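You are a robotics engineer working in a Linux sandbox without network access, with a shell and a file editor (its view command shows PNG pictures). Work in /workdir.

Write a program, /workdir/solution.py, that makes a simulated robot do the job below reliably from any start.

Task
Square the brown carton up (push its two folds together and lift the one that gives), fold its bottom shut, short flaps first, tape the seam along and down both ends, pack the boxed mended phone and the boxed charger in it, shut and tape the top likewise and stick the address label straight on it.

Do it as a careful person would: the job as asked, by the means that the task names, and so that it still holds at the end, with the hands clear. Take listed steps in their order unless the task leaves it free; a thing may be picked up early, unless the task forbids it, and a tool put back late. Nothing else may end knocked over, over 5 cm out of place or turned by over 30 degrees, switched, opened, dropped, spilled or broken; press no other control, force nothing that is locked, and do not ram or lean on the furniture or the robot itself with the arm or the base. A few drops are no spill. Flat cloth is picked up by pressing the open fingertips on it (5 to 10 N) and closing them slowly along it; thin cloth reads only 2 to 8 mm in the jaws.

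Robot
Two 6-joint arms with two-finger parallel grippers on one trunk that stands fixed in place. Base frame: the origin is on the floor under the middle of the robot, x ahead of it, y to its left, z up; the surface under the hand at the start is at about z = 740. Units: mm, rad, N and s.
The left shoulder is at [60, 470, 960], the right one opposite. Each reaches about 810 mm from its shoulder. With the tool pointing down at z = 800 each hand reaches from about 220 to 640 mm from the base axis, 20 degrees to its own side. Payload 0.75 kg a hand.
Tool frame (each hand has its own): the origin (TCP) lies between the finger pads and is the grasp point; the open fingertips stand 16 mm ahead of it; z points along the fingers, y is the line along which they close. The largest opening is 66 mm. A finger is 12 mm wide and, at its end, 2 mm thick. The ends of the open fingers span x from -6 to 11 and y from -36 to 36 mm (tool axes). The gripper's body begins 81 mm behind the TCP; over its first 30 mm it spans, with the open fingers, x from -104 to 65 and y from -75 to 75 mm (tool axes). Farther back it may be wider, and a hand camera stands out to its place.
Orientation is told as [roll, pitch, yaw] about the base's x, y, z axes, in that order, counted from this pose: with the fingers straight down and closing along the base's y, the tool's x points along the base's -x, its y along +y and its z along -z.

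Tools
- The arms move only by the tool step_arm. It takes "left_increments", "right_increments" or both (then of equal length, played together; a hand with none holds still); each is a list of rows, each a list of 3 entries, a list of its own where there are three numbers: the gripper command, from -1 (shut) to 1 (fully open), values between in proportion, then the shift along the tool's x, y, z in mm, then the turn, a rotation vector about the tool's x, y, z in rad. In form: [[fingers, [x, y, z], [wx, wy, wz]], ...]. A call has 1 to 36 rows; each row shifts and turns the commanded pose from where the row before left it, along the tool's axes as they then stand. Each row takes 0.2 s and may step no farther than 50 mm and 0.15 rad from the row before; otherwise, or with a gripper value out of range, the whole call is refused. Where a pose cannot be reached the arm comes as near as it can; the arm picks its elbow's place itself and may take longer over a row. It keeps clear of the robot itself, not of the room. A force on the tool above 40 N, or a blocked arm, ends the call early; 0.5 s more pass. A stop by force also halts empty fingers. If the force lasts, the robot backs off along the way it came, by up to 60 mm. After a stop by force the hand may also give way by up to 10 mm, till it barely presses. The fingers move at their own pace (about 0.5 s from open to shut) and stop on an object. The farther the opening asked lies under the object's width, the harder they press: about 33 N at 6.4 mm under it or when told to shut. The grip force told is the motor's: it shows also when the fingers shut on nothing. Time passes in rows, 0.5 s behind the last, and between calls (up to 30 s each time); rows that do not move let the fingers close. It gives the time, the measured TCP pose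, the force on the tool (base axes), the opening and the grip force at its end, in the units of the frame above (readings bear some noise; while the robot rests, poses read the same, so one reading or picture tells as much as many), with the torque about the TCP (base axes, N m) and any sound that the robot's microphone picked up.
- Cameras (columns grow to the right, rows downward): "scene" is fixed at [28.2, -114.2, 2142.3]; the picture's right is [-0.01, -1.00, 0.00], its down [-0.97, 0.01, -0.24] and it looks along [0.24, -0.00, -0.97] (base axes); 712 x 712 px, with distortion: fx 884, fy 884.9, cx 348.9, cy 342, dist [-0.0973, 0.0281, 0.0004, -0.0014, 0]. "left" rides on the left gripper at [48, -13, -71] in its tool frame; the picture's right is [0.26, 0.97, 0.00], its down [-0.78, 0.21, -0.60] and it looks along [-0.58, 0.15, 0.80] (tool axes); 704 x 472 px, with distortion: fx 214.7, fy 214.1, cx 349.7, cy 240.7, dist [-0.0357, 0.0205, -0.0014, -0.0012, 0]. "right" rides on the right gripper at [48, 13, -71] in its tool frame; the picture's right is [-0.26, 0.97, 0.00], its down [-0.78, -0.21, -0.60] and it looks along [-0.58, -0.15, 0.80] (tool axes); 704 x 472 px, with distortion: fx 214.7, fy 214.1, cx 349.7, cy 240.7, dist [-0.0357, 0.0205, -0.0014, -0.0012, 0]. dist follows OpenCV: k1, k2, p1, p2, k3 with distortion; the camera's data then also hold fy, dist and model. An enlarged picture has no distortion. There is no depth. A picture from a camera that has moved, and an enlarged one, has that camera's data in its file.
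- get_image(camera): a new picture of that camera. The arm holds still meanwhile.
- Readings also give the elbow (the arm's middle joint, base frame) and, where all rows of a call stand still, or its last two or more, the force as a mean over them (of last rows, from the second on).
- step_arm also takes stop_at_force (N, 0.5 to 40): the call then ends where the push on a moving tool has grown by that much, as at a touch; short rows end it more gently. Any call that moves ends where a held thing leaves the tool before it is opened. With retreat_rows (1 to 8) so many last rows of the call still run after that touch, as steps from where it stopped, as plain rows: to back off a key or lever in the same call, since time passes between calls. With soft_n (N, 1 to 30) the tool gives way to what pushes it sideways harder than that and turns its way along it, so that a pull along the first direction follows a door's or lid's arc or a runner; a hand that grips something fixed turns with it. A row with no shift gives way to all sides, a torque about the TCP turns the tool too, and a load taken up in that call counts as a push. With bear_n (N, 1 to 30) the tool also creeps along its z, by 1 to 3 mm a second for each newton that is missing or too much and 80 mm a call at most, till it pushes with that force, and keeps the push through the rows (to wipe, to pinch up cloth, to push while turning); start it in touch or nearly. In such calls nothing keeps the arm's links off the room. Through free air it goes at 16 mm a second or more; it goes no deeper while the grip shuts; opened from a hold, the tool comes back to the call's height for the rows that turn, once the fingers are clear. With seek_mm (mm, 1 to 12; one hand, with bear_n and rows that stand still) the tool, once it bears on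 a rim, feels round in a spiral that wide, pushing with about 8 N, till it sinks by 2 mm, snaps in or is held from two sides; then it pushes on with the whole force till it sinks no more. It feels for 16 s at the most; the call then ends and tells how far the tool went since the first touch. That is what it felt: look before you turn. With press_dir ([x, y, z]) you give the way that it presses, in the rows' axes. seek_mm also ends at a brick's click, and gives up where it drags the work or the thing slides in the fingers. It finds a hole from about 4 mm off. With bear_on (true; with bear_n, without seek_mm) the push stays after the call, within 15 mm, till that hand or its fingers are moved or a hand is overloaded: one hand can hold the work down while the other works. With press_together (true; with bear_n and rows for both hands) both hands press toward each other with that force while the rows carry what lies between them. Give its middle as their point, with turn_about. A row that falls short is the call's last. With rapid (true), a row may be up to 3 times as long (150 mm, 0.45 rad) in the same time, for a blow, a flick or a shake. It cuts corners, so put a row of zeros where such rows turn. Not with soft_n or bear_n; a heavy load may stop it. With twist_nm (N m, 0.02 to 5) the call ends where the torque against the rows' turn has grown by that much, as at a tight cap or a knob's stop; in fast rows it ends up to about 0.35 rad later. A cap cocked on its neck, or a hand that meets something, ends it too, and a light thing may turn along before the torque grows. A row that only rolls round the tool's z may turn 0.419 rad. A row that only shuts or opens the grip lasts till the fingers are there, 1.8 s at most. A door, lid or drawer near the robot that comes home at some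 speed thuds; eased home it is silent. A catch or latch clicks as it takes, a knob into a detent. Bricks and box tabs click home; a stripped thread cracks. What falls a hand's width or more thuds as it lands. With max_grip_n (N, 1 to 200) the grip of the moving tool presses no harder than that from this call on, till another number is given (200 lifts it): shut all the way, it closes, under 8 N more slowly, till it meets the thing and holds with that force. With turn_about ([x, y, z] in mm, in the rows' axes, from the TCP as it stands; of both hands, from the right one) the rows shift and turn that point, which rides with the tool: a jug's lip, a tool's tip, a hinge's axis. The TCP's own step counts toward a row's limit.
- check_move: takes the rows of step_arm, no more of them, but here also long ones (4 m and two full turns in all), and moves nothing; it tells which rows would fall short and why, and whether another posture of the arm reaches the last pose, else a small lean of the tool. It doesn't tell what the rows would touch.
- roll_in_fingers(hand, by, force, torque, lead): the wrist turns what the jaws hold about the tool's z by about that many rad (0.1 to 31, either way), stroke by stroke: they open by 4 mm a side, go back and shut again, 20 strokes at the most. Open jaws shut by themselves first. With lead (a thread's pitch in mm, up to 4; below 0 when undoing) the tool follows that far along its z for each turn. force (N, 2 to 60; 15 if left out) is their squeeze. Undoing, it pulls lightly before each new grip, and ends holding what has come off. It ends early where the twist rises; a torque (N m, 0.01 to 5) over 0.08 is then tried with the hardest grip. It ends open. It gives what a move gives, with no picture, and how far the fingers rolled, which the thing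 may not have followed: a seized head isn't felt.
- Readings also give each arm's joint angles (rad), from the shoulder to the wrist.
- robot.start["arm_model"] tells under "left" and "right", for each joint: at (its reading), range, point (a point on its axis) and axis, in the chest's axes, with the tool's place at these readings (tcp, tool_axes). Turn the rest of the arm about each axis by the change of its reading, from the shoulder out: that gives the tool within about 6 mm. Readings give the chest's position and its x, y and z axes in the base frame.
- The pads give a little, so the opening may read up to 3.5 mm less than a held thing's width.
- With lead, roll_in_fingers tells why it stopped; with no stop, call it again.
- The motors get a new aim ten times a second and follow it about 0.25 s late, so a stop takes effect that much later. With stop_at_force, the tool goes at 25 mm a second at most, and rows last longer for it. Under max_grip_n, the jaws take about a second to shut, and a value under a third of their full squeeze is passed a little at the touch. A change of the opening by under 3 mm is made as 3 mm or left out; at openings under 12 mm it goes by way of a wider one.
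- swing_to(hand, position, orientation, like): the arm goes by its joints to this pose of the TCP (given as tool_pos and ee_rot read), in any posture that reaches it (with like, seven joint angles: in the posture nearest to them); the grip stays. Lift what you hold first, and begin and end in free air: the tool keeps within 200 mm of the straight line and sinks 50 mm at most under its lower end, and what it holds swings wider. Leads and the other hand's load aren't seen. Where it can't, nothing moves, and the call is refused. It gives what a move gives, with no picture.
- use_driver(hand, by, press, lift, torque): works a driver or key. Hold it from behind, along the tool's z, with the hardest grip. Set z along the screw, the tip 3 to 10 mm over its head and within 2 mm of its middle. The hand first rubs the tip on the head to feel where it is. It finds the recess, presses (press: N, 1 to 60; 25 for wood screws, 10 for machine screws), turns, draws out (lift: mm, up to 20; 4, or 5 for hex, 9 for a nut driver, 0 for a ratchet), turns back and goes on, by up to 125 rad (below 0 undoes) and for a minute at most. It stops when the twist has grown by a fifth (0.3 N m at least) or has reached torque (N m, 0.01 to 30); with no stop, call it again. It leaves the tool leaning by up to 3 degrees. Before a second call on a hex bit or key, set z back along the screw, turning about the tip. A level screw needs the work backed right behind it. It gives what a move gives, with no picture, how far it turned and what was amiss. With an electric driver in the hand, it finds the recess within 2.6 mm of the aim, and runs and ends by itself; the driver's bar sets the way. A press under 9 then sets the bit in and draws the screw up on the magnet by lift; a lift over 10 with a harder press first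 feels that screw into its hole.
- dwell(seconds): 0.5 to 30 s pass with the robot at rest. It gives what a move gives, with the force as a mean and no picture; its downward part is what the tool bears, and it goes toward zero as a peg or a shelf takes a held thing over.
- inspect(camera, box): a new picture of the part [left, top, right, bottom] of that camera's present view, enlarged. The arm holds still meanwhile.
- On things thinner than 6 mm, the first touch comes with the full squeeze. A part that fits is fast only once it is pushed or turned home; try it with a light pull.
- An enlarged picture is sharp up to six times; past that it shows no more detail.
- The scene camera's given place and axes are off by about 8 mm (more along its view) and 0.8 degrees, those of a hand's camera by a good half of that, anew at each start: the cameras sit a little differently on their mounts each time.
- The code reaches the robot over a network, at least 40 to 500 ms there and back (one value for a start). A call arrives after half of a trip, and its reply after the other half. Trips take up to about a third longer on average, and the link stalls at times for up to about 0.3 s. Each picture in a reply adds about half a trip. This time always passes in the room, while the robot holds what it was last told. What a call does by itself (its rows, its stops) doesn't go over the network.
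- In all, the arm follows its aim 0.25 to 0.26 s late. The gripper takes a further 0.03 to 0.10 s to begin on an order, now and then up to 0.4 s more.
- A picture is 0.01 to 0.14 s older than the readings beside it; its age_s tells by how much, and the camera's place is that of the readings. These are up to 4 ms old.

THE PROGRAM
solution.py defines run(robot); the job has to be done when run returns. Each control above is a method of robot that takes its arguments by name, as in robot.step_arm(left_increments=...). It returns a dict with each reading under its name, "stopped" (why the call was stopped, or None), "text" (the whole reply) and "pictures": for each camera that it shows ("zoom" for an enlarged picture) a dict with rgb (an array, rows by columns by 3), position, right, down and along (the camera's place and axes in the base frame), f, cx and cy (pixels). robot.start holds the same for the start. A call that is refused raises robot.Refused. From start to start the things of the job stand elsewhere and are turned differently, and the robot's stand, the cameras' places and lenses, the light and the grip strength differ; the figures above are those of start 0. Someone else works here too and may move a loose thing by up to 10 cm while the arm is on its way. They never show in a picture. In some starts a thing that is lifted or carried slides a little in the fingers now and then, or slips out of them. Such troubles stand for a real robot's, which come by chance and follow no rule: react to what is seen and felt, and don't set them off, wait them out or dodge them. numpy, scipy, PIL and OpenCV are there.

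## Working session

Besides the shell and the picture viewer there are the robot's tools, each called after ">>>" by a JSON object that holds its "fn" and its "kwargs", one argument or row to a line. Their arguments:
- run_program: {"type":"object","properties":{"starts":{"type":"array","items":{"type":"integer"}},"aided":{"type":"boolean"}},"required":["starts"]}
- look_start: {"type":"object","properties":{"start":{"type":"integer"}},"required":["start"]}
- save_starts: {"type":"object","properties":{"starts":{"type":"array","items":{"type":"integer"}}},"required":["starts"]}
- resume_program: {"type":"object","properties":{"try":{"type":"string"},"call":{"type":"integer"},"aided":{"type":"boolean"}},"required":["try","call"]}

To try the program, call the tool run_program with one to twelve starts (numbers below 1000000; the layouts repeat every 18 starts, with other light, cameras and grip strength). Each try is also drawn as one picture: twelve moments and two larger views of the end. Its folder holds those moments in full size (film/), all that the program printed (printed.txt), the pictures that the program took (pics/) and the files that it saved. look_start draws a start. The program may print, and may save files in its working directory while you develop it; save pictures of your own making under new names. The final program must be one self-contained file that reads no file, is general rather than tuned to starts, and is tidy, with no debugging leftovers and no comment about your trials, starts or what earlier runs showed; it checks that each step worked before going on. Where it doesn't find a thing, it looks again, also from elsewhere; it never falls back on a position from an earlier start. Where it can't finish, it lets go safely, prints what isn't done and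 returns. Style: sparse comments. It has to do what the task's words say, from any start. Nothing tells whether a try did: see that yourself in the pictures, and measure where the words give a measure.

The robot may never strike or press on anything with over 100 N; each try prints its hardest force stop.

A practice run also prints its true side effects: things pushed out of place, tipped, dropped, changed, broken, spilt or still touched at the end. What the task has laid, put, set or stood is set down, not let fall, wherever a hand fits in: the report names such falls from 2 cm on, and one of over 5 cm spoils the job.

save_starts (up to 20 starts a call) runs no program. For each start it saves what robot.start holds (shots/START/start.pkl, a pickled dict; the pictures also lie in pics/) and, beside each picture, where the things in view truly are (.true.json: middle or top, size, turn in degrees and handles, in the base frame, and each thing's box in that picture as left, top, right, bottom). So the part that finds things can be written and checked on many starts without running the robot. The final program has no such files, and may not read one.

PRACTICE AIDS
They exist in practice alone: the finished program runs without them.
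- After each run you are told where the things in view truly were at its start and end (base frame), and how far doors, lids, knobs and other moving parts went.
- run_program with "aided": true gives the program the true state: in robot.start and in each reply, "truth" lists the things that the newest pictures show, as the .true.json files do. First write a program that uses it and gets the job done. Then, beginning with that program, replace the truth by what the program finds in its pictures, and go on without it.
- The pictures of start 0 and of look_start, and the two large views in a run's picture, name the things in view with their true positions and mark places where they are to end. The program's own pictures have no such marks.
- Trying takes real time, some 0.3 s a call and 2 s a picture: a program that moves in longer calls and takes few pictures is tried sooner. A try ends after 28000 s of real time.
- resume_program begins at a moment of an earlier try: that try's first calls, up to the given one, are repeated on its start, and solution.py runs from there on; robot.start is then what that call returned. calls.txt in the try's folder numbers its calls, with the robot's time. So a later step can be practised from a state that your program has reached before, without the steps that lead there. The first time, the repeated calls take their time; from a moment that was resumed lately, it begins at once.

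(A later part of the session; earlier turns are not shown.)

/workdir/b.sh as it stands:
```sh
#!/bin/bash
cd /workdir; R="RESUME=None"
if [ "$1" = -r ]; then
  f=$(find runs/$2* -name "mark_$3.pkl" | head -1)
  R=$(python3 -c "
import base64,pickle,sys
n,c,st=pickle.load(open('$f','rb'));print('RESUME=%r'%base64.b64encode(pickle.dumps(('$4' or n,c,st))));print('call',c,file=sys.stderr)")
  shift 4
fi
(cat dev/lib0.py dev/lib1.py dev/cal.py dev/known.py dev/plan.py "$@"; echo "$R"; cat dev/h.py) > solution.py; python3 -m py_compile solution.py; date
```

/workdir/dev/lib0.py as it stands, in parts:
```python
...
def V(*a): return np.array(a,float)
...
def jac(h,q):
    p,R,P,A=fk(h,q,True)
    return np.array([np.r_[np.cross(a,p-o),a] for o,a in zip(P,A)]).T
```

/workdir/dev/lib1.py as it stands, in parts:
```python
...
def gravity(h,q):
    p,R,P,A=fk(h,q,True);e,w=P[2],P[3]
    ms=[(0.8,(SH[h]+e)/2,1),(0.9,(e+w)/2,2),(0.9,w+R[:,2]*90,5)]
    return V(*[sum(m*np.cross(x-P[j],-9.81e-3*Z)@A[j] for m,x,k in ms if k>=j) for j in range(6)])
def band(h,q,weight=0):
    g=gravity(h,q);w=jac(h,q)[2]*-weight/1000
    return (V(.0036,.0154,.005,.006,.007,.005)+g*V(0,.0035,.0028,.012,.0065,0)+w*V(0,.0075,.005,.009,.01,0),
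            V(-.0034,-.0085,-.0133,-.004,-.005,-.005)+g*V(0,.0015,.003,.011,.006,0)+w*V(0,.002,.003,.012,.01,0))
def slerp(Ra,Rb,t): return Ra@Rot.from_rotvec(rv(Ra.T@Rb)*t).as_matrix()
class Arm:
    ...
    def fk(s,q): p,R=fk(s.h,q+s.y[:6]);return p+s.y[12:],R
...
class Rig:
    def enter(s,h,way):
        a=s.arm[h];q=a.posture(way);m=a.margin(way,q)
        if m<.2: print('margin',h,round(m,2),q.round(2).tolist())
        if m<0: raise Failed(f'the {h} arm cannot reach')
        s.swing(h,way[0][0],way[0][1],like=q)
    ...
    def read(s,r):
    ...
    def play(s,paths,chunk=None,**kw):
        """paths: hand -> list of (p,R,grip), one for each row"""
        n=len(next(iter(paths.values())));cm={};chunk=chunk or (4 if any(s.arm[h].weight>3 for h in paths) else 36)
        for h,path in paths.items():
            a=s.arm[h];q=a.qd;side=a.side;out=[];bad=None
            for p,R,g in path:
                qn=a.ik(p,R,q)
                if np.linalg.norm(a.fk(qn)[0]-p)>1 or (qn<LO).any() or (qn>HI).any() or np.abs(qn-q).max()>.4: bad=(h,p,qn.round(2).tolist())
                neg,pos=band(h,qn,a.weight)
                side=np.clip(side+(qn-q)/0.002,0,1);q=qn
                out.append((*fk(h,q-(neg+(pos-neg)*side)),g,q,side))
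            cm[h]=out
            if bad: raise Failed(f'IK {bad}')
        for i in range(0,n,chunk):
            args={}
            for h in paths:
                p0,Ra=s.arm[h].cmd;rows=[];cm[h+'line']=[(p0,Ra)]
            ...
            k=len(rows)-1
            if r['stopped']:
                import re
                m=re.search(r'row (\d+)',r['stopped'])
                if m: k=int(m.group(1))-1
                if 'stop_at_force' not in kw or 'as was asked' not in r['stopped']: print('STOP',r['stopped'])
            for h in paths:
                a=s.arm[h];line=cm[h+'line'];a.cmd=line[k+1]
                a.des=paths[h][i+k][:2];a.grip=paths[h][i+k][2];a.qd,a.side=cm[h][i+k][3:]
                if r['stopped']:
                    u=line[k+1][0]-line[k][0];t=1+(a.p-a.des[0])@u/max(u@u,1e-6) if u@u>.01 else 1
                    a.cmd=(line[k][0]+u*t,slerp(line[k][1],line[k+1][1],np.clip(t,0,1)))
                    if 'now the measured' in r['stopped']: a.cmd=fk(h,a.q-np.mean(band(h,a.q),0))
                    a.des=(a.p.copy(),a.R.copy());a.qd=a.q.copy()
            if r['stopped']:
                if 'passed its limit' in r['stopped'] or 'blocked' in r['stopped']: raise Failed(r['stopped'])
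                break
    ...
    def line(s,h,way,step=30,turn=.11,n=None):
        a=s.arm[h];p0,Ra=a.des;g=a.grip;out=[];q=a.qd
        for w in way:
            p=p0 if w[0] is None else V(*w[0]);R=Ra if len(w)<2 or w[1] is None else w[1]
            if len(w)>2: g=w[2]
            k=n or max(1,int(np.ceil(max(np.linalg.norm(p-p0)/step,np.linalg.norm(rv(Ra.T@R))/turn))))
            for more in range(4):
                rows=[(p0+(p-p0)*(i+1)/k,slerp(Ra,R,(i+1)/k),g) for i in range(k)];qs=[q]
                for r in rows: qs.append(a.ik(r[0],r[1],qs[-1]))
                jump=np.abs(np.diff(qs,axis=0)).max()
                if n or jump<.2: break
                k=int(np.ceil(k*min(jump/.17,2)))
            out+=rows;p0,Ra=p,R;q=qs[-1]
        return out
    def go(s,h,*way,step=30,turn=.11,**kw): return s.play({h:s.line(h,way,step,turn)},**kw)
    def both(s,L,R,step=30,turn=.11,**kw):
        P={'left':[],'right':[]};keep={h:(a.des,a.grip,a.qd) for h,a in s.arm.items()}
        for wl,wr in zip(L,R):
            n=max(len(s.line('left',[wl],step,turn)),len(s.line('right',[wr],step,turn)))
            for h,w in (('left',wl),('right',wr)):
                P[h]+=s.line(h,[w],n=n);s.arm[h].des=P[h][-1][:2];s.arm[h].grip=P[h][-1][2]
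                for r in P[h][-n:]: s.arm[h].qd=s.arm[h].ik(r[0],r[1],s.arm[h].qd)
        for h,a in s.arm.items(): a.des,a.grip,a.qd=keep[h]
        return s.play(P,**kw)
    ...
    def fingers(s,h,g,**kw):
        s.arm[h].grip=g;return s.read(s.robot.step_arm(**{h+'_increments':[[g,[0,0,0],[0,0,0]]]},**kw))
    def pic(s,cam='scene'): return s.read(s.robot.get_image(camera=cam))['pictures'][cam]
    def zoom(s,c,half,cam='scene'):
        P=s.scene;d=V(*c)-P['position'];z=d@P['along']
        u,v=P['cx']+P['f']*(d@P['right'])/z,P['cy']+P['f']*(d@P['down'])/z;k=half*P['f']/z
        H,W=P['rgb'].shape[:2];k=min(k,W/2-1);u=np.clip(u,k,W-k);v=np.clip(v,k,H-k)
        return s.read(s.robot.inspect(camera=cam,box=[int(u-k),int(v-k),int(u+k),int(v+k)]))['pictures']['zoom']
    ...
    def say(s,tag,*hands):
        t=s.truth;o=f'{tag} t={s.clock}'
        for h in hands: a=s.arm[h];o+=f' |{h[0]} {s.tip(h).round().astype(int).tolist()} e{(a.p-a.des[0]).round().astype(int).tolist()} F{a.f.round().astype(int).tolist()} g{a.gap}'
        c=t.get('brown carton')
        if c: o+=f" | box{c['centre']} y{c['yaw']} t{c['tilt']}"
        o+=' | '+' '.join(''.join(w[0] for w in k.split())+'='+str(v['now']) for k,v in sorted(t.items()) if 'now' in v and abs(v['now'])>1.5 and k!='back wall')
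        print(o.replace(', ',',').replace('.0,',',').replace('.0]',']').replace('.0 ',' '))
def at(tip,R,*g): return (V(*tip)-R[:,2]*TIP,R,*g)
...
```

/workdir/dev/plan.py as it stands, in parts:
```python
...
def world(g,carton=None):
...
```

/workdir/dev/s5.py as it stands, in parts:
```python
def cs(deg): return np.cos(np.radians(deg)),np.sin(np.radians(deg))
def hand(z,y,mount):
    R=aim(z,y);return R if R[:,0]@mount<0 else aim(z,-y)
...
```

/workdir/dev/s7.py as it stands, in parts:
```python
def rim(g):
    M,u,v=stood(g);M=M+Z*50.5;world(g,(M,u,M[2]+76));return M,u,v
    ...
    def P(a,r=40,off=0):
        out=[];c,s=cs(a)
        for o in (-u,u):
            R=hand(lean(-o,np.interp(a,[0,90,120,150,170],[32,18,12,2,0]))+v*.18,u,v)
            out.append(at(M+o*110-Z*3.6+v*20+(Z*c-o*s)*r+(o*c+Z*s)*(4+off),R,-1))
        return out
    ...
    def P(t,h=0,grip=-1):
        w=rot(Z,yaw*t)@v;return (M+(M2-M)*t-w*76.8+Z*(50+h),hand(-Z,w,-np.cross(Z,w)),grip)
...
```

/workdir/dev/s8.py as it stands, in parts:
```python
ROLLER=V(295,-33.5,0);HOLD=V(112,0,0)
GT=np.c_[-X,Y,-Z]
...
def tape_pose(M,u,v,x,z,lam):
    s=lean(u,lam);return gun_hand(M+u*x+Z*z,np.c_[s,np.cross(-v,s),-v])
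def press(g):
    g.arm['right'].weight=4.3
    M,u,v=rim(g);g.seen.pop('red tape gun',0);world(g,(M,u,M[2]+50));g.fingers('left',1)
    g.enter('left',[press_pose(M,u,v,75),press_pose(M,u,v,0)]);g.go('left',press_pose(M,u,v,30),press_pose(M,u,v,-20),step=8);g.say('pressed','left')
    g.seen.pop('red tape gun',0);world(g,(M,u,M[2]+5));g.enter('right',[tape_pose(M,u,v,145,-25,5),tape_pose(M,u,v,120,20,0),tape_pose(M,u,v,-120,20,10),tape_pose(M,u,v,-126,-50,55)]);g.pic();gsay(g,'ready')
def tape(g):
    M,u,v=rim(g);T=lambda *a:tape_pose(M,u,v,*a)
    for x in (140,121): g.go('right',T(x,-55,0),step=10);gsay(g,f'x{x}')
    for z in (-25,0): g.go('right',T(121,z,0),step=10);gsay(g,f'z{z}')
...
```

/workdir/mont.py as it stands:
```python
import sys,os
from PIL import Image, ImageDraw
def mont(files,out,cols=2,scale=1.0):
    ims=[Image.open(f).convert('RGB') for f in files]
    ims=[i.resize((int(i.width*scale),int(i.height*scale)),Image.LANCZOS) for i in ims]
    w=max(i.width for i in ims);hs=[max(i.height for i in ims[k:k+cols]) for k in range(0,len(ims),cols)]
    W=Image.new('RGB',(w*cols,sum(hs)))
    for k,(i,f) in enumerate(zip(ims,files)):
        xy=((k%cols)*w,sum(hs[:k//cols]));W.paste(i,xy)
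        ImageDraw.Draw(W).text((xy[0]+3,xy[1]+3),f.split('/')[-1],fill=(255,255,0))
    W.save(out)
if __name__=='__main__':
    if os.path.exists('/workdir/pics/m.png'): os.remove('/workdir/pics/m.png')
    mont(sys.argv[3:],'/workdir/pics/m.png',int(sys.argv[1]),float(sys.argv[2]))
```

View /workdir/pics/m.png

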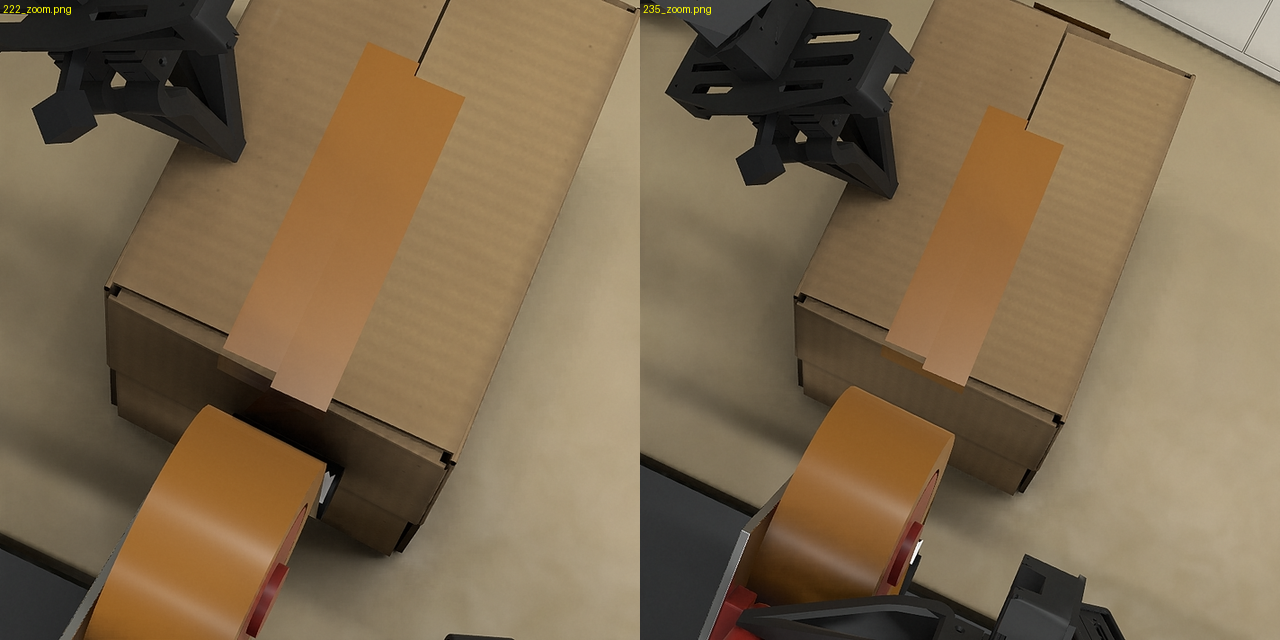

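```bash
cd /workdir && python3 - <<'E'
s=open('dev/lib1.py').read()
s=s.replace('''def band(h,q,weight=0):
    g=gravity(h,q);w=jac(h,q)[2]*-weight/1000
    return (V(.0036,.0154,.005,.006,.007,.005)+g*V(0,.0035,.0028,.012,.0065,0)+w*V(0,.0075,.005,.009,.01,0),
            V(-.0034,-.0085,-.0133,-.004,-.005,-.005)+g*V(0,.0015,.003,.011,.006,0)+w*V(0,.002,.003,.012,.01,0))''','''def band(h,q,weight=0,push=V(0,0,0),point=V(0,0,0)):
    g=gravity(h,q);w=np.r_[-Z*weight-push,np.cross(fk(h,q)[1]@point,-push-Z*weight*.38)]@jac(h,q)/1000
    return (V(.0036,.0154,.005,.006,.007,.005)+g*V(0,.0035,.0028,.012,.0065,0)+w*V(.004,.0075,.005,.009,.01,.01),
            V(-.0034,-.0085,-.0133,-.004,-.005,-.005)+g*V(0,.0015,.003,.011,.006,0)+w*V(.004,.002,.003,.012,.01,.01))''')
s=s.replace("    weight=0\n","    weight=0;push=V(0,0,0);point=V(0,0,16)\n")
s=s.replace("for p,R,g in path:\n","for p,R,g,*F in path:\n").replace("neg,pos=band(h,qn,a.weight)","neg,pos=band(h,qn,a.weight,F[0] if F else a.push,a.point)")
s=s.replace("a.grip=paths[h][i+k][2];","a.grip=paths[h][i+k][2];a.push=(*paths[h][i+k],a.push)[3];")
s=s.replace("g=a.grip;out=[];q=a.qd","g=a.grip;out=[];q=a.qd;F0=a.push")
s=s.replace("            if len(w)>2: g=w[2]\n            k=n or max(1,int(np.ceil(max(","            if len(w)>2: g=w[2]\n            F=w[3] if len(w)>3 else V(0,0,0)\n            k=n or max(1,int(np.ceil(max(np.linalg.norm(F-F0)/4,")
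s=s.replace("slerp(Ra,R,(i+1)/k),g) for i","slerp(Ra,R,(i+1)/k),g,F0+(F-F0)*(i+1)/k) for i").replace("out+=rows;p0,Ra=p,R;","out+=rows;p0,Ra,F0=p,R,F;")
s=s.replace("keep={h:(a.des,a.grip,a.qd)","keep={h:(a.des,a.grip,a.qd,a.push)").replace("s.arm[h].grip=P[h][-1][2]","s.arm[h].grip,s.arm[h].push=P[h][-1][2:]").replace("a.des,a.grip,a.qd=keep[h]","a.des,a.grip,a.qd,a.push=keep[h]")
open('dev/lib1.py','w').write(s)
E
cat > dev/e13.py <<'E'
def tsay(g,tag,h='right'):
    a=g.arm[h];T=g.truth;b=T.get('brown carton');t=T.get('red tape gun');o=''
    if t and 'handles' in t and h=='right':
        d=GT.T@a.R.T@(V(*t['centre'])-V(*t['handles'][0]));o=f"in{np.degrees(np.arctan2(d[1],d[0]))-10.3:.0f},{np.degrees(np.arctan2(d[2],d[0])):.0f}"
    e=a.p+a.R@a.point-a.des[0]-a.des[1]@a.point
    print(tag,'e',e.round().astype(int).tolist(),'F',a.f.round().astype(int).tolist(),'Ty',round(a.t[1],2),'g',a.gap,o,b and (b['centre'][:2],b['yaw']),T.get('left wall',{}).get('now'),g.last.get('heard',''))
def side_pose(M,u,v,h,k=-30,w=-20,pitch=28,grip=1,F=V(0,0,0)):
    c,s=cs(pitch);return at(M+u*k+v*w+Z*(3.6+h)+(Z*c-v*s)*(2+16.5*(grip+1)),hand(-v*c-Z*s,Z,u),grip,F)
def tape(g):
    M,u,v=rim(g);g.M=(M,u,v);a=g.arm['right'];a.point=GT@(ROLLER-HOLD);T=lambda x,z,lam,F=V(0,0,0):(*tape_pose(M,u,v,x,z,lam),-1,F)
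    g.go('left',side_pose(M,u,v,10,-72),side_pose(M,u,v,10),side_pose(M,u,v,0,F=-Z*18+u*3),step=8);tsay(g,'left','left');g.say('','left')
    g.go('right',T(140,-58,0),T(126,-58,0),step=10);tsay(g,'free');x=126
    g.go('right',T(x,-58,0,-u*6));tsay(g,'push')
    for i in range(8):
        if a.t[1]<-1.0: break
        x-=5;g.go('right',T(x,-58,0,-u*6));tsay(g,f'x{x}')
    for z in (-40,-22,-4): g.go('right',T(x,z,0,-u*6),step=4.5);tsay(g,f'z{z}')
    g.go('right',T(124,-4,0),step=6);tsay(g,'eased')
    g.go('right',T(124,14,0),T(108,19,0),T(108,15.6,0,-Z*7),step=5);tsay(g,'top')
    for x in (80,55,30): g.go('right',T(x,15.6,3,-Z*7),step=7);tsay(g,f'x{x}')
    g.go('left',side_pose(M,u,v,15),side_pose(M,u,v,20,-30,80,40),side_pose(M,u,v,15,0,58,50,-1),step=15);g.go('left',side_pose(M,u,v,0,0,58,50,-1,-Z*20-u*3),step=5);g.pic();tsay(g,'moved','left')
def near(g):
    M,u,v=g.M;a=g.arm['right'];T=lambda x,z,lam,F=V(0,0,0):(*tape_pose(M,u,v,x,z,lam),-1,F)
    for x,lam in ((-10,5),(-50,10),(-80,15),(-108,20)): g.go('right',T(x,15.6,lam,-Z*7),step=8,turn=.05);tsay(g,f'x{x}')
    g.go('right',T(-108,16,20),T(-120,15,45),T(-127,3,68),T(-126,-5,68),step=5,turn=.07);tsay(g,'corner')
    g.go('right',T(-126,-5,68,u*6.5));tsay(g,'push')
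    for z in (-22,-40,-58): g.go('right',T(-126,z,68,u*6.5),step=4.5);tsay(g,f'z{z}')
def cut(g):
    M,u,v=g.M;T=lambda x,z,lam,F=V(0,0,0):(*tape_pose(M,u,v,x,z,lam),-1,F)
    for lam in (55,45,40,35,30):
        g.go('right',T(-126-max(0,40-lam)*.4,-58,lam,u*4),turn=.05);tsay(g,f'lam{lam}')
        if 'snap' in g.last.get('heard',''): break
    g.go('right',T(-170,-50,40),T(-200,0,40),step=10);tsay(g,'away');g.zoom(M-u*20,170)
    g.go('left',side_pose(M,u,v,60,0,100,50,-1));world(g,(M,u,M[2]+5))
    g.enter('left',[(M+u*215+v*120+Z*20,hand(-u*.3-v*.6-Z*.7,u,v),-1)]);g.pic('left')
STEPS=[tape,near,cut,more]
E
./b.sh -r 044 tape tape dev/s1.py dev/s3.py dev/s4.py dev/s5.py dev/s7.py dev/s8.py dev/e13.py
python3 dev/fake.py "tsay=gsay=lambda *a:0" tape near cut
```

```text
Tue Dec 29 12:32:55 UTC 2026
== tape cpu0 40s [l gun -29@25] [r gun -19@2]
== near cpu0 35s [l gun -6@0] [r joints 7@22]
margin left -0.16 [-0.59, 1.21, 0.2, -0.75, 1.63, -2.09]
FAILED the left arm cannot reach
== cut cpu0 16s [l gun -6@0] [r joints 9@0]call 138
```

```bash
cd /workdir && sed -i 's/M+u\*215+v\*120+Z\*20,hand(-u\*.3-v\*.6-Z\*.7,u,v)/M+u*175+v*110+Z*20,hand(u*.25-v*.85-Z*.45,u,-Z)/' dev/e13.py && ./b.sh -r 044 tape tape dev/s1.py dev/s3.py dev/s4.py dev/s5.py dev/s7.py dev/s8.py dev/e13.py
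python3 dev/fake.py "tsay=gsay=lambda *a:0" tape near cut
```

```text
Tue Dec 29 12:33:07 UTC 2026
== tape cpu0 40s [l gun -29@25] [r gun -19@2]
== near cpu0 35s [l gun -6@0] [r joints 7@22]
== cut cpu0 24s [l joints 14@13] [l gun -6@0] [r joints 9@0]call 138
```

>>> {"fn": "resume_program", "kwargs": {
  "try": "044_start17",
  "call": 138,
  "aided": true
}}

```text
start 17: the program ran to its end; ended at 441 s after 68 calls; force stops 0; side effects: ship gun is still touched; picture: runs/045_start17/film.png
truly, at the start (base frame, mm): brown carton middle [435.0, -138.0, 742.0], turned -92.0 degrees; boxed mended phone middle [252.0, 91.0, 765.0], turned -98.0 degrees; brown carton inside top [390.0, -136.0, 818.0], turned -92.0 degrees; boxed charger middle [347.0, 77.0, 755.0], turned 167.0 degrees; address label middle [523.0, 110.0, 815.0], turned -62.0 degrees; brown carton back wall middle [430.0, -288.0, 751.0], turned to 178.0 degrees (shut 90.0, open 0.0); brown carton back bottom flap middle [341.0, -285.0, 751.0], turned to 0.0 degrees (shut 90.0, open 0.0); brown carton back top flap middle [518.0, -291.0, 751.0], turned to 0.0 degrees (shut 90.0, open 0.0); brown carton front bottom flap middle [346.0, -135.0, 742.0], turned to 0.0 degrees (shut 90.0, open 0.0); brown carton left wall middle [436.0, -103.0, 748.0], turned to 2.0 degrees (shut 90.0, open 0.0); brown carton left bottom flap middle [351.0, -100.0, 748.0], turned to 0.0 degrees (shut 90.0, open 0.0); brown carton front top flap middle [523.0, -141.0, 742.0], turned to 0.0 degrees (shut 90.0, open 0.0); brown carton left top flap middle [521.0, -106.0, 748.0], turned to 0.0 degrees (shut 90.0, open 0.0); label feeder middle [546.0, 122.0, 777.0], turned -62.0 degrees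; red tape gun middle [394.0, -521.0, 769.0], turned 10.0 degrees; leaflet middle [716.0, -282.0, 873.0], turned -97.0 degrees
truly, at the end (base frame, mm): brown carton middle [430.0, -110.0, 866.0], turned -2.0 degrees; boxed mended phone middle [273.0, 216.0, 765.0], turned 0.0 degrees; brown carton inside top [433.0, -34.0, 911.0], turned -2.0 degrees; boxed charger middle [401.0, 220.0, 755.0], turned 180.0 degrees; address label middle [524.0, 110.0, 815.0], turned -62.0 degrees; brown carton right bottom flap middle [504.0, -38.0, 912.0], turned to 92.5 degrees (shut 90.0, open 0.0); brown carton right wall middle [542.0, -38.0, 866.0], turned to 92.1 degrees (shut 90.0, open 0.0); red tape gun middle [128.0, -167.0, 1062.0], turned -6.0 degrees; brown carton front bottom flap middle [431.0, -72.0, 917.0], turned to 90.0 degrees (shut 90.0, open 0.0); brown carton back bottom flap middle [429.0, 5.0, 917.0], turned to 90.1 degrees (shut 90.0, open 0.0); brown carton right top flap middle [542.0, -38.0, 782.0], turned to -0.1 degrees (shut 90.0, open 0.0); brown carton back wall middle [430.0, 43.0, 866.0], turned to 87.9 degrees (shut 90.0, open 0.0); brown carton front top flap middle [430.0, -109.0, 778.0], turned to 1.2 degrees (shut 90.0, open 0.0); brown carton left bottom flap middle [357.0, -29.0, 912.0], turned to 92.4 degrees (shut 90.0, open 0.0); brown carton back top flap middle [430.0, 42.0, 778.0], turned to 1.5 degrees (shut 90.0, open 0.0); label feeder middle [546.0, 122.0, 777.0], turned -62.0 degrees
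truly, parts that move: brown carton back wall turns from 90 (shut) to 0 (open) degrees: 178 at the start, 87.6 to 178 on the way, 87.9 at the end; brown carton back bottom flap turns from 90 (shut) to 0 (open) degrees: 0 at the start, 0 to 90.4 on the way, 90.1 at the end; brown carton back top flap turns from 90 (shut) to 0 (open) degrees: 0 at the start, 0 to 2.6 on the way, 1.5 at the end; brown carton front bottom flap turns from 90 (shut) to 0 (open) degrees: 0 at the start, -0.8 to 90.5 on the way, 90 at the end; brown carton left wall turns from 90 (shut) to 0 (open) degrees: 2 at the start, 2 to 92.4 on the way, 92.1 at the end; brown carton left bottom flap turns from 90 (shut) to 0 (open) degrees: 0 at the start, 0 to 93.5 on the way, 92.4 at the end; brown carton front top flap turns from 90 (shut) to 0 (open) degrees: 0 at the start, -0.9 to 12.6 on the way, 1.2 at the end; brown carton left top flap turns from 90 (shut) to 0 (open) degrees: 0 at the start, 0 to 1.3 on the way, 1.3 at the end
 -1, -2] F [14, 1, -7] Ty -0.81 g 23.3 in8,1 ([398.0, -245.0], -1.0) 89.4 
x106 e [9, -1, -2] F [14, 0, -6] Ty -0.86 g 23.8 in10,1 ([398.0, -245.0], -1.0) 89.4 
x101 e [9, -2, -2] F [14, 0, -6] Ty -0.96 g 24.1 in11,1 ([398.0, -245.0], -1.0) 89.4 
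x96 e [11, -1, -2] F [16, 1, -5] Ty -0.92 g 24.5 in12,1 ([398.0, -245.0], -1.0) 89.4 
x91 e [11, -2, -1] F [17, 2, -6] Ty -0.93 g 24.8 in13,1 ([398.0, -245.0], -1.0) 90.6 
x86 e [12, -3, -2] F [16, 2, -7] Ty -1.0 g 25.1 in14,0 ([398.0, -245.0], -1.0) 92.1 
z-40 e [8, -1, -4] F [6, 0, -10] Ty -0.98 g 25.3 in15,0 ([398.0, -245.0], -1.0) 92.4 rip
z-22 e [8, 0, -3] F [8, 0, -9] Ty -0.96 g 25.4 in15,0 ([398.0, -245.0], -1.0) 92.4 rip
z-4 e [8, 0, -4] F [6, 0, -8] Ty -1.0 g 25.4 in15,-0 ([398.0, -245.0], -1.0) 92.4 rip
eased e [2, -2, 0] F [-7, -2, -4] Ty -0.07 g 22.7 in5,-1 ([398.0, -245.0], -1.0) 92.4 
top e [-2, 3, 2] F [1, 0, 6] Ty 0.15 g 21.7 in1,-1 ([398.0, -245.0], -1.0) 92.4 rip
x80 e [1, 2, 2] F [8, 1, 4] Ty 0.05 g 21.7 in1,-0 ([398.0, -245.0], -1.0) 92.4 
x55 e [1, 2, 2] F [7, 1, 5] Ty 0.05 g 21.7 in1,0 ([398.0, -245.0], -1.0) 92.4 rip
x30 e [2, 1, 2] F [6, 1, 4] Ty 0.09 g 21.7 in0,-1 ([398.0, -245.0], -1.0) 92.4 rip
moved e [-1, 1, 0] F [7, -6, 18] Ty 0.15 g 0.0  ([433.0, -151.0], 0.0) 92.4 
x-10 e [-2, -4, -12] F [7, 1, -4] Ty 0.07 g 21.7 in0,4 ([433.0, -151.0], 0.0) 92.4 snap
x-50 e [-3, -4, -12] F [7, 1, -6] Ty 0.1 g 21.7 in1,4 ([433.0, -150.0], 0.0) 92.4 
x-80 e [-4, -3, -12] F [6, 1, -5] Ty 0.13 g 21.7 in1,5 ([433.0, -150.0], 0.0) 92.4 
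x-108 e [-4, -3, -11] F [6, 2, -4] Ty 0.14 g 21.7 in1,4 ([433.0, -150.0], 0.0) 92.4 
corner e [-1, 0, -4] F [-2, 0, 1] Ty 0.32 g 21.7 in1,4 ([433.0, -150.0], 0.0) 92.4 
push e [3, -3, -3] F [0, 0, 0] Ty 0.27 g 21.7 in0,4 ([433.0, -150.0], 0.0) 92.4 
z-22 e [4, -4, -3] F [0, 0, 1] Ty 0.33 g 21.7 in0,4 ([433.0, -150.0], 0.0) 92.4 
z-40 e [4, -5, -3] F [0, 1, 2] Ty 0.33 g 21.7 in0,4 ([433.0, -150.0], 0.0) 92.4 
z-58 e [6, -7, -2] F [1, 2, 1] Ty 0.29 g 21.7 in0,4 ([433.0, -150.0], 0.0) 92.4 
lam55 e [2, 2, 3] F [0, -1, -12] Ty 0.26 g 21.7 in0,4 ([433.0, -150.0], 0.0) 92.4 
lam45 e [3, 0, 3] F [1, 0, -10] Ty 0.25 g 21.7 in0,4 ([433.0, -150.0], 0.0) 92.4 
lam40 e [3, 1, 3] F [1, 1, -10] Ty 0.21 g 21.7 in1,4 ([433.0, -150.0], 0.0) 92.4 
lam35 e [4, 1, 4] F [0, 2, -10] Ty 0.26 g 21.7 in0,4 ([433.0, -150.0], 0.0) 92.4 
lam30 e [4, 2, 1] F [-5, -1, -3] Ty 0.22 g 21.7 in0,4 ([433.0, -150.0], 0.0) 92.4 
away e [-2, 4, 3] F [3, 1, -9] Ty 0.24 g 21.7 in0,4 ([433.0, -150.0], 0.0) 92.4
```

```bash
cd /workdir && head -8 runs/045_start17/printed.txt | cut -c1-220; ls runs/045_start17/pics runs/045_start17/film | tr '\n' ' '; cd runs/045_start17; python3 ../../mont.py 3 0.55 film/0[6-9]* film/1* pics/*zoom.png pics/*left.png; ls -la pics/m.png ../../pics/m.png
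```

```text
left e [-4, -1, -4] F [-3, -2, 16] Ty 0.02 g 63.7  ([398.0, -246.0], -1.0) 89.4 
 t=341.6 |l [343,-206,947] e[-4,-1,-4] F[-3,-2,16] g63.7 | box[398,-246,866] y-1 t90 | bbf=89.4 fbf=90.5 lbf=93.5 lw=89.4 rbf=93.2 rw=89.4
free e [14, -2, 0] F [13, 1, -7] Ty -0.7 g 21.8 in2,1 ([398.0, -245.0], -1.0) 89.4 
push e [10, -1, -1] F [13, 1, -6] Ty -0.78 g 22.1 in3,1 ([398.0, -245.0], -1.0) 89.4 
x121 e [8, -2, -1] F [15, 1, -6] Ty -0.74 g 22.6 in6,1 ([398.0, -245.0], -1.0) 89.4 
x116 e [9, -2, -2] F [13, 2, -6] Ty -0.81 g 22.9 in6,1 ([398.0, -245.0], -1.0) 89.4 
x111 e [9, -1, -2] F [14, 1, -7] Ty -0.81 g 23.3 in8,1 ([398.0, -245.0], -1.0) 89.4 
x106 e [9, -1, -2] F [14, 0, -6] Ty -0.86 g 23.8 in10,1 ([398.0, -245.0], -1.0) 89.4 
runs/045_start17/film: 00_211s.png 01_224s.png 02_253s.png 03_286s.png 04_318s.png 05_335s.png 06_337s.png 07_337s.png 08_377s.png 09_379s.png 10_422s.png 11_441s.png  runs/045_start17/pics: 175_scene.json 175_scene.png 176_scene.json 176_scene.png 177_scene.json 177_scene.png 206_scene.json 206_scene.png 242_zoom.json 242_zoom.png 247_left.json 247_left.png -rw-r--r-- 1 agent agent 673929 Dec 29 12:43 ../../pics/m.pngls: cannot access 'pics/m.png': No such file or directory
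```

```bash
cd /workdir/runs/045_start17 && mkdir -p pics && python3 - <<'E'
import cv2,numpy as np,glob
fs=sorted(glob.glob('film/*'))[5:]+['pics/242_zoom.png','pics/247_left.png']
W=[]
for f in fs:
    im=cv2.imread(f);k=430/im.shape[1];im=cv2.resize(im,None,fx=k,fy=k,interpolation=cv2.INTER_AREA);o=np.zeros((430,430,3),np.uint8);o[:im.shape[0]]=im[:430];cv2.putText(o,f[5:],(4,16),0,.5,(0,255,255));W.append(o)
cv2.imwrite('/workdir/pics/m.png',np.vstack([np.hstack(W[i:i+3]) for i in (0,3,6)]))
E
```

```text
(no output)
```

View /workdir/pics/m.png

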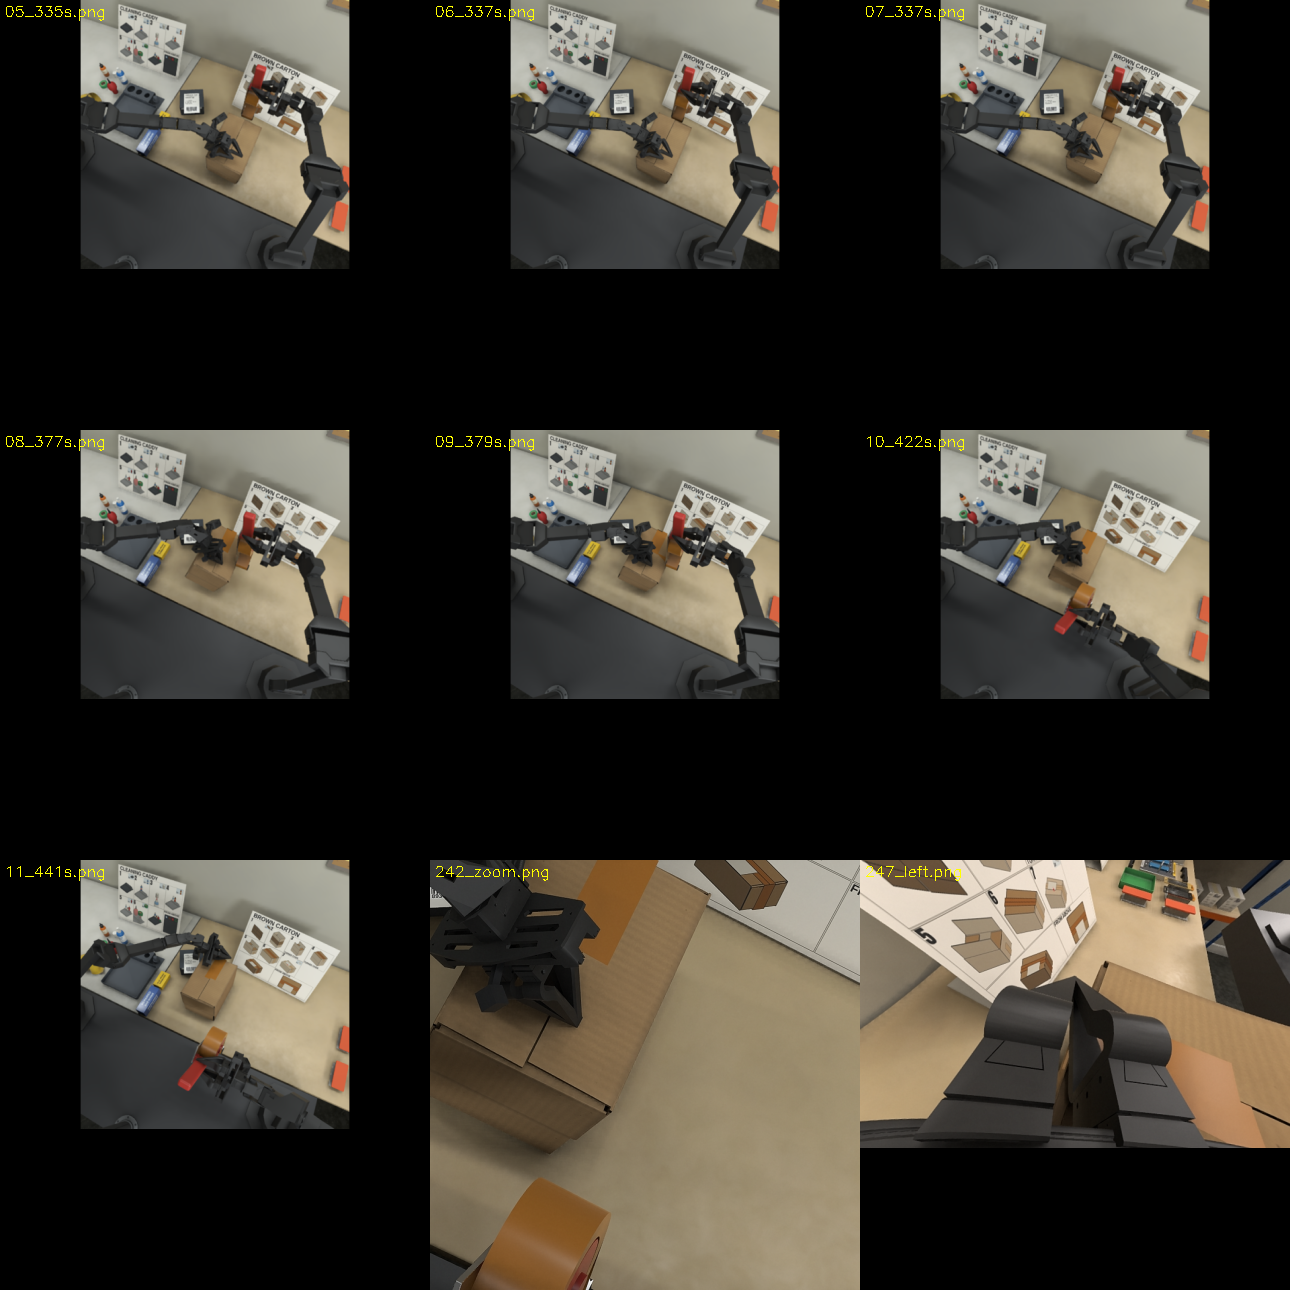

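```bash
cd /workdir && python3 - <<'E'
s=open('dev/e13.py').read()
s=s.replace('''def tape(g):
    M,u,v=rim(g);g.M=(M,u,v);a=g.arm['right'];a.point=GT@(ROLLER-HOLD);T=lambda x,z,lam,F=V(0,0,0):(*tape_pose(M,u,v,x,z,lam),-1,F)
    g.go('left',side_pose(M,u,v,10,-72),side_pose(M,u,v,10),side_pose(M,u,v,0,F=-Z*18+u*3),step=8);tsay(g,'left','left');g.say('','left')
''','''def press(g):
    g.arm['right'].weight=4.3
    M,u,v=rim(g);g.seen.pop('red tape gun',0);world(g,(M,u,M[2]+50));g.fingers('left',1)
    g.enter('left',[side_pose(M,u,v,80,w=-28),side_pose(M,u,v,0),side_pose(M,u,v,0,-30,55,50,-1)]);g.go('left',side_pose(M,u,v,45,w=-28),side_pose(M,u,v,20,w=-22),side_pose(M,u,v,0,F=-Z*17),step=8);tsay(g,'pressed','left');g.say('','left')
    g.seen.pop('red tape gun',0);world(g,(M,u,M[2]+5));g.enter('right',[tape_pose(M,u,v,145,-25,5),tape_pose(M,u,v,120,20,0),tape_pose(M,u,v,-120,20,10),tape_pose(M,u,v,-126,-50,55)]);g.pic();tsay(g,'ready')
def tape(g):
    M,u,v=rim(g);g.M=(M,u,v);a=g.arm['right'];a.point=GT@(ROLLER-HOLD);T=lambda x,z,lam,F=V(0,0,0):(*tape_pose(M,u,v,x,z,lam),-1,F)
''')
s=s.replace('''    g.go('right',T(x,-58,0,-u*6));tsay(g,'push')
    for i in range(8):
        if a.t[1]<-1.0: break
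        x-=5;''','''    g.go('right',T(x,-58,0,-u*6));tsay(g,'push')
    for i in range(6):
        if a.t[1]<-.85: break
        x-=12;''')
s=s.replace('''    g.go('left',side_pose(M,u,v,15),side_pose(M,u,v,20,-30,80,40),side_pose(M,u,v,15,0,58,50,-1),step=15);g.go('left',side_pose(M,u,v,0,0,58,50,-1,-Z*20-u*3),step=5);g.pic();tsay(g,'moved','left')
''','''    for w in (side_pose(M,u,v,15),side_pose(M,u,v,35),side_pose(M,u,v,35,-30,80,40),side_pose(M,u,v,15,0,58,50,-1),side_pose(M,u,v,0,0,58,50,-1,-Z*20-u*3)):
        g.go('left',w,step=10);g.pic();tsay(g,'moved','left')
''')
s=s.replace("M+u*175+v*110+Z*20,hand(u*.25-v*.85-Z*.45,u,-Z)","M+u*170+v*150+Z*0,hand(-v*.8-Z*.6,u,-Z)").replace("g.go('left',side_pose(M,u,v,60,0,100,50,-1))","g.go('left',side_pose(M,u,v,60,0,58,50,-1),step=10)").replace("STEPS=[tape","STEPS=[press,tape")
open('dev/e13.py','w').write(s)
E
./b.sh -r 044 press press dev/s1.py dev/s3.py dev/s4.py dev/s5.py dev/s7.py dev/s8.py dev/e13.py
python3 dev/fake.py "tsay=gsay=lambda *a:0" press tape near cut
```

```text
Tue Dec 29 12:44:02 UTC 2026
== press cpu0 26s [l joints 9@3] [r joints 15@9]
== tape cpu0 40s 
== near cpu0 35s [r joints 8@22]
margin left 0.08 [-0.59, 1.13, 0.44, -0.83, 1.14, -1.92]
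== cut cpu0 24s [l joints 4@12] [r joints 10@0]call 122
```

>>> {"fn": "resume_program", "kwargs": {
  "try": "044_start17",
  "call": 122,
  "aided": true
}}

```text
start 17: the program ran to its end; ended at 378 s after 46 calls; force stops 1, the hardest at 40 N; side effects: ship carton front bottom is still touched; ship gun is still touched; ship carton back bottom is still touched; picture: runs/046_start17/film.png
truly, at the start (base frame, mm): brown carton middle [435.0, -138.0, 742.0], turned -92.0 degrees; boxed mended phone middle [252.0, 91.0, 765.0], turned -98.0 degrees; brown carton inside top [390.0, -136.0, 818.0], turned -92.0 degrees; boxed charger middle [347.0, 77.0, 755.0], turned 167.0 degrees; address label middle [523.0, 110.0, 815.0], turned -62.0 degrees; brown carton back wall middle [430.0, -288.0, 751.0], turned to 178.0 degrees (shut 90.0, open 0.0); brown carton back bottom flap middle [341.0, -285.0, 751.0], turned to 0.0 degrees (shut 90.0, open 0.0); brown carton back top flap middle [518.0, -291.0, 751.0], turned to 0.0 degrees (shut 90.0, open 0.0); brown carton front bottom flap middle [346.0, -135.0, 742.0], turned to 0.0 degrees (shut 90.0, open 0.0); brown carton left wall middle [436.0, -103.0, 748.0], turned to 2.0 degrees (shut 90.0, open 0.0); brown carton left bottom flap middle [351.0, -100.0, 748.0], turned to 0.0 degrees (shut 90.0, open 0.0); brown carton front top flap middle [523.0, -141.0, 742.0], turned to 0.0 degrees (shut 90.0, open 0.0); brown carton left top flap middle [521.0, -106.0, 748.0], turned to 0.0 degrees (shut 90.0, open 0.0); label feeder middle [546.0, 122.0, 777.0], turned -62.0 degrees; red tape gun middle [394.0, -521.0, 769.0], turned 10.0 degrees; leaflet middle [716.0, -282.0, 873.0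], turned -97.0 degrees
truly, at the end (base frame, mm): brown carton middle [357.0, -160.0, 885.0], turned 0.0 degrees; boxed mended phone middle [273.0, 216.0, 765.0], turned 0.0 degrees; brown carton inside top [380.0, -101.0, 948.0], turned 0.0 degrees; boxed charger middle [401.0, 220.0, 755.0], turned 180.0 degrees; address label middle [524.0, 110.0, 815.0], turned -62.0 degrees; brown carton front bottom flap middle [378.0, -140.0, 942.0], turned to 90.3 degrees (shut 90.0, open 0.0); brown carton left bottom flap middle [314.0, -103.0, 972.0], turned to 92.8 degrees (shut 90.0, open 0.0); brown carton back bottom flap middle [392.0, -67.0, 963.0], turned to 90.4 degrees (shut 90.0, open 0.0); red tape gun middle [452.0, -172.0, 1078.0], turned -55.0 degrees; brown carton left wall middle [264.0, -87.0, 945.0], turned to 87.4 degrees (shut 90.0, open 0.0); brown carton right bottom flap middle [453.0, -100.0, 923.0], turned to 93.1 degrees (shut 90.0, open 0.0); brown carton back wall middle [380.0, -14.0, 929.0], turned to 92.6 degrees (shut 90.0, open 0.0); brown carton right wall middle [474.0, -87.0, 869.0], turned to 87.4 degrees (shut 90.0, open 0.0); brown carton front top flap middle [330.0, -126.0, 808.0], turned to 9.1 degrees (shut 90.0, open 0.0); brown carton left top flap middle [237.0, -60.0, 869.0], turned to 1.2 degrees (shut 90.0, open 0.0); brown carton back top flap middle [352.0, 13.0, 850.0], turned to 1.3 degrees (shut 90.0, open 0.0)
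truly, parts that move: brown carton back wall turns from 90 (shut) to 0 (open) degrees: 178 at the start, 91.6 to 178 on the way, 92.6 at the end; brown carton back bottom flap turns from 90 (shut) to 0 (open) degrees: 0 at the start, 0 to 90.4 on the way, 90.4 at the end; brown carton back top flap turns from 90 (shut) to 0 (open) degrees: 0 at the start, 0 to 2.6 on the way, 1.3 at the end; brown carton front bottom flap turns from 90 (shut) to 0 (open) degrees: 0 at the start, -0.8 to 90.4 on the way, 90.3 at the end; brown carton left wall turns from 90 (shut) to 0 (open) degrees: 2 at the start, 2 to 88.4 on the way, 87.4 at the end; brown carton left bottom flap turns from 90 (shut) to 0 (open) degrees: 0 at the start, 0 to 93.3 on the way, 92.8 at the end; brown carton front top flap turns from 90 (shut) to 0 (open) degrees: 0 at the start, -3.2 to 9.1 on the way, 9.1 at the end; brown carton left top flap turns from 90 (shut) to 0 (open) degrees: 0 at the start, 0 to 1.2 on the way, 1.2 at the end
pressed e [1, 1, -3] F [5, -5, 15] Ty 0.06 g 64.0  ([374.0, -242.0], -1.0) 87.4 
 t=322.8 |l [349,-200,948] e[1,1,-3] F[5,-5,15] g64 | box[374,-242,866] y-1 t90 | bbf=88.9 btf=1.9 fbf=90.4 lbf=93.2 lw=87.4 rbf=93.3 rw=87.4
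ready e [0, 0, -9] F [1, 0, -4] Ty 0.12 g 21.7 in1,1 ([374.0, -242.0], -1.0) 87.4 
free e [0, 1, -1] F [8, 2, -7] Ty 0.1 g 21.7 in0,1 ([374.0, -242.0], -1.0) 87.4 
push e [-2, 2, -2] F [10, 1, -7] Ty -0.14 g 21.7 in-0,1 ([374.0, -242.0], -1.0) 87.4 
x114 e [6, 0, -3] F [12, 2, -7] Ty -0.72 g 21.8 in1,1 ([374.0, -242.0], -1.0) 87.4 
x102 e [8, -1, -2] F [14, 2, -7] Ty -0.75 g 22.6 in5,1 ([374.0, -242.0], -1.0) 87.4 
x90 e [9, -2, -2] F [13, 1, -6] Ty -0.83 g 23.3 in8,1 ([374.0, -242.0], -1.0) 87.4 
x78 e [11, -2, -2] F [13, 0, -6] Ty -0.89 g 24.1 in11,1 ([374.0, -242.0], -1.0) 87.4 
z-40 e [9, -2, -4] F [6, 0, -8] Ty -0.99 g 24.1 in11,1 ([373.0, -242.0], -1.0) 87.4 rip
z-22 e [9, -2, -4] F [7, -1, -8] Ty -0.96 g 24.1 in11,1 ([373.0, -242.0], -1.0) 87.4 rip
z-4 e [9, -2, -3] F [6, -1, -8] Ty -0.91 g 24.1 in11,1 ([373.0, -242.0], -1.0) 87.4 rip
eased e [-3, -2, -1] F [-8, -1, -4] Ty 0.07 g 21.7 in1,1 ([373.0, -242.0], -1.0) 87.4 
top e [-1, 2, 0] F [3, -1, 5] Ty 0.13 g 21.7 in1,0 ([373.0, -242.0], -1.0) 87.5 rip
x80 e [0, 0, 0] F [7, 1, 2] Ty 0.14 g 21.7 in1,0 ([373.0, -242.0], -1.0) 87.5 rip
x55 e [0, 1, 1] F [6, 1, 2] Ty 0.07 g 21.7 in1,1 ([373.0, -242.0], -1.0) 87.5 rip
x30 e [1, 0, 0] F [6, 1, 3] Ty 0.09 g 21.7 in1,1 ([373.0, -242.0], -1.0) 87.5 rip
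moved e [-1, 2, -16] F [-3, 3, -10] Ty 0.04 g 66.0  ([371.0, -240.0], -1.0) 87.5 
moved e [0, 3, -27] F [-1, 1, -11] Ty -0.19 g 66.0  ([369.0, -239.0], -1.0) 87.5 
moved e [-2, 0, -20] F [6, -11, -7] Ty -0.17 g 66.0  ([361.0, -141.0], -6.0) 87.5 
moved e [-12, -10, 28] F [-12, 7, 11] Ty 0.27 g 0.0  ([365.0, -157.0], 1.0) 87.5 
STOP stopped in row 6 (left hand): the force on the tool passed its limit at 40 N (the readings are from after the stop); the commanded pose is now the measured one
FAILED stopped in row 6 (left hand): the force on the tool passed its limit at 40 N (the readings are from after the stop); the commanded pose is now the measured one
```

```bash
cd /workdir && cat > mont.py <<'E'
import sys,cv2,numpy as np
cols,size=int(sys.argv[1]),float(sys.argv[2]);W=[]
for f in sys.argv[3:]:
    f,_,crop=f.partition('@');im=cv2.imread(f)
    if crop: l,t,r,b=map(int,crop.split(','));im=im[t:b,l:r]
    k=size if size<8 else size/im.shape[1];im=cv2.resize(im,None,fx=k,fy=k,interpolation=cv2.INTER_AREA if k<1 else cv2.INTER_CUBIC);cv2.putText(im,f.split('/')[-1],(4,14),0,.45,(0,255,255));W.append(im)
h,w=max(i.shape[0] for i in W),max(i.shape[1] for i in W);rows=-(-len(W)//cols);o=np.zeros((h*rows,w*cols,3),np.uint8)
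for i,im in enumerate(W): o[i//cols*h:,i%cols*w:][:im.shape[0],:im.shape[1]]=im
cv2.imwrite('/workdir/pics/m.png',o)
E
ls runs/046_start17/pics/*png runs/046_start17/film | tr '\n' ' '; P=$(ls runs/046_start17/pics/*scene.png | tail -4); python3 mont.py 2 600 $(for p in $P; do echo $p@230,200,470,440; done)
```

```text
runs/046_start17/pics/157_right.png runs/046_start17/pics/158_scene.png runs/046_start17/pics/159_scene.png runs/046_start17/pics/175_scene.png runs/046_start17/pics/176_scene.png runs/046_start17/pics/198_scene.png runs/046_start17/pics/200_scene.png runs/046_start17/pics/202_scene.png runs/046_start17/pics/204_scene.png  runs/046_start17/film: 00_211s.png 01_224s.png 02_253s.png 03_286s.png 04_312s.png 05_313s.png 06_337s.png 07_338s.png 08_368s.png 09_370s.png 10_376s.png 11_378s.png 
```

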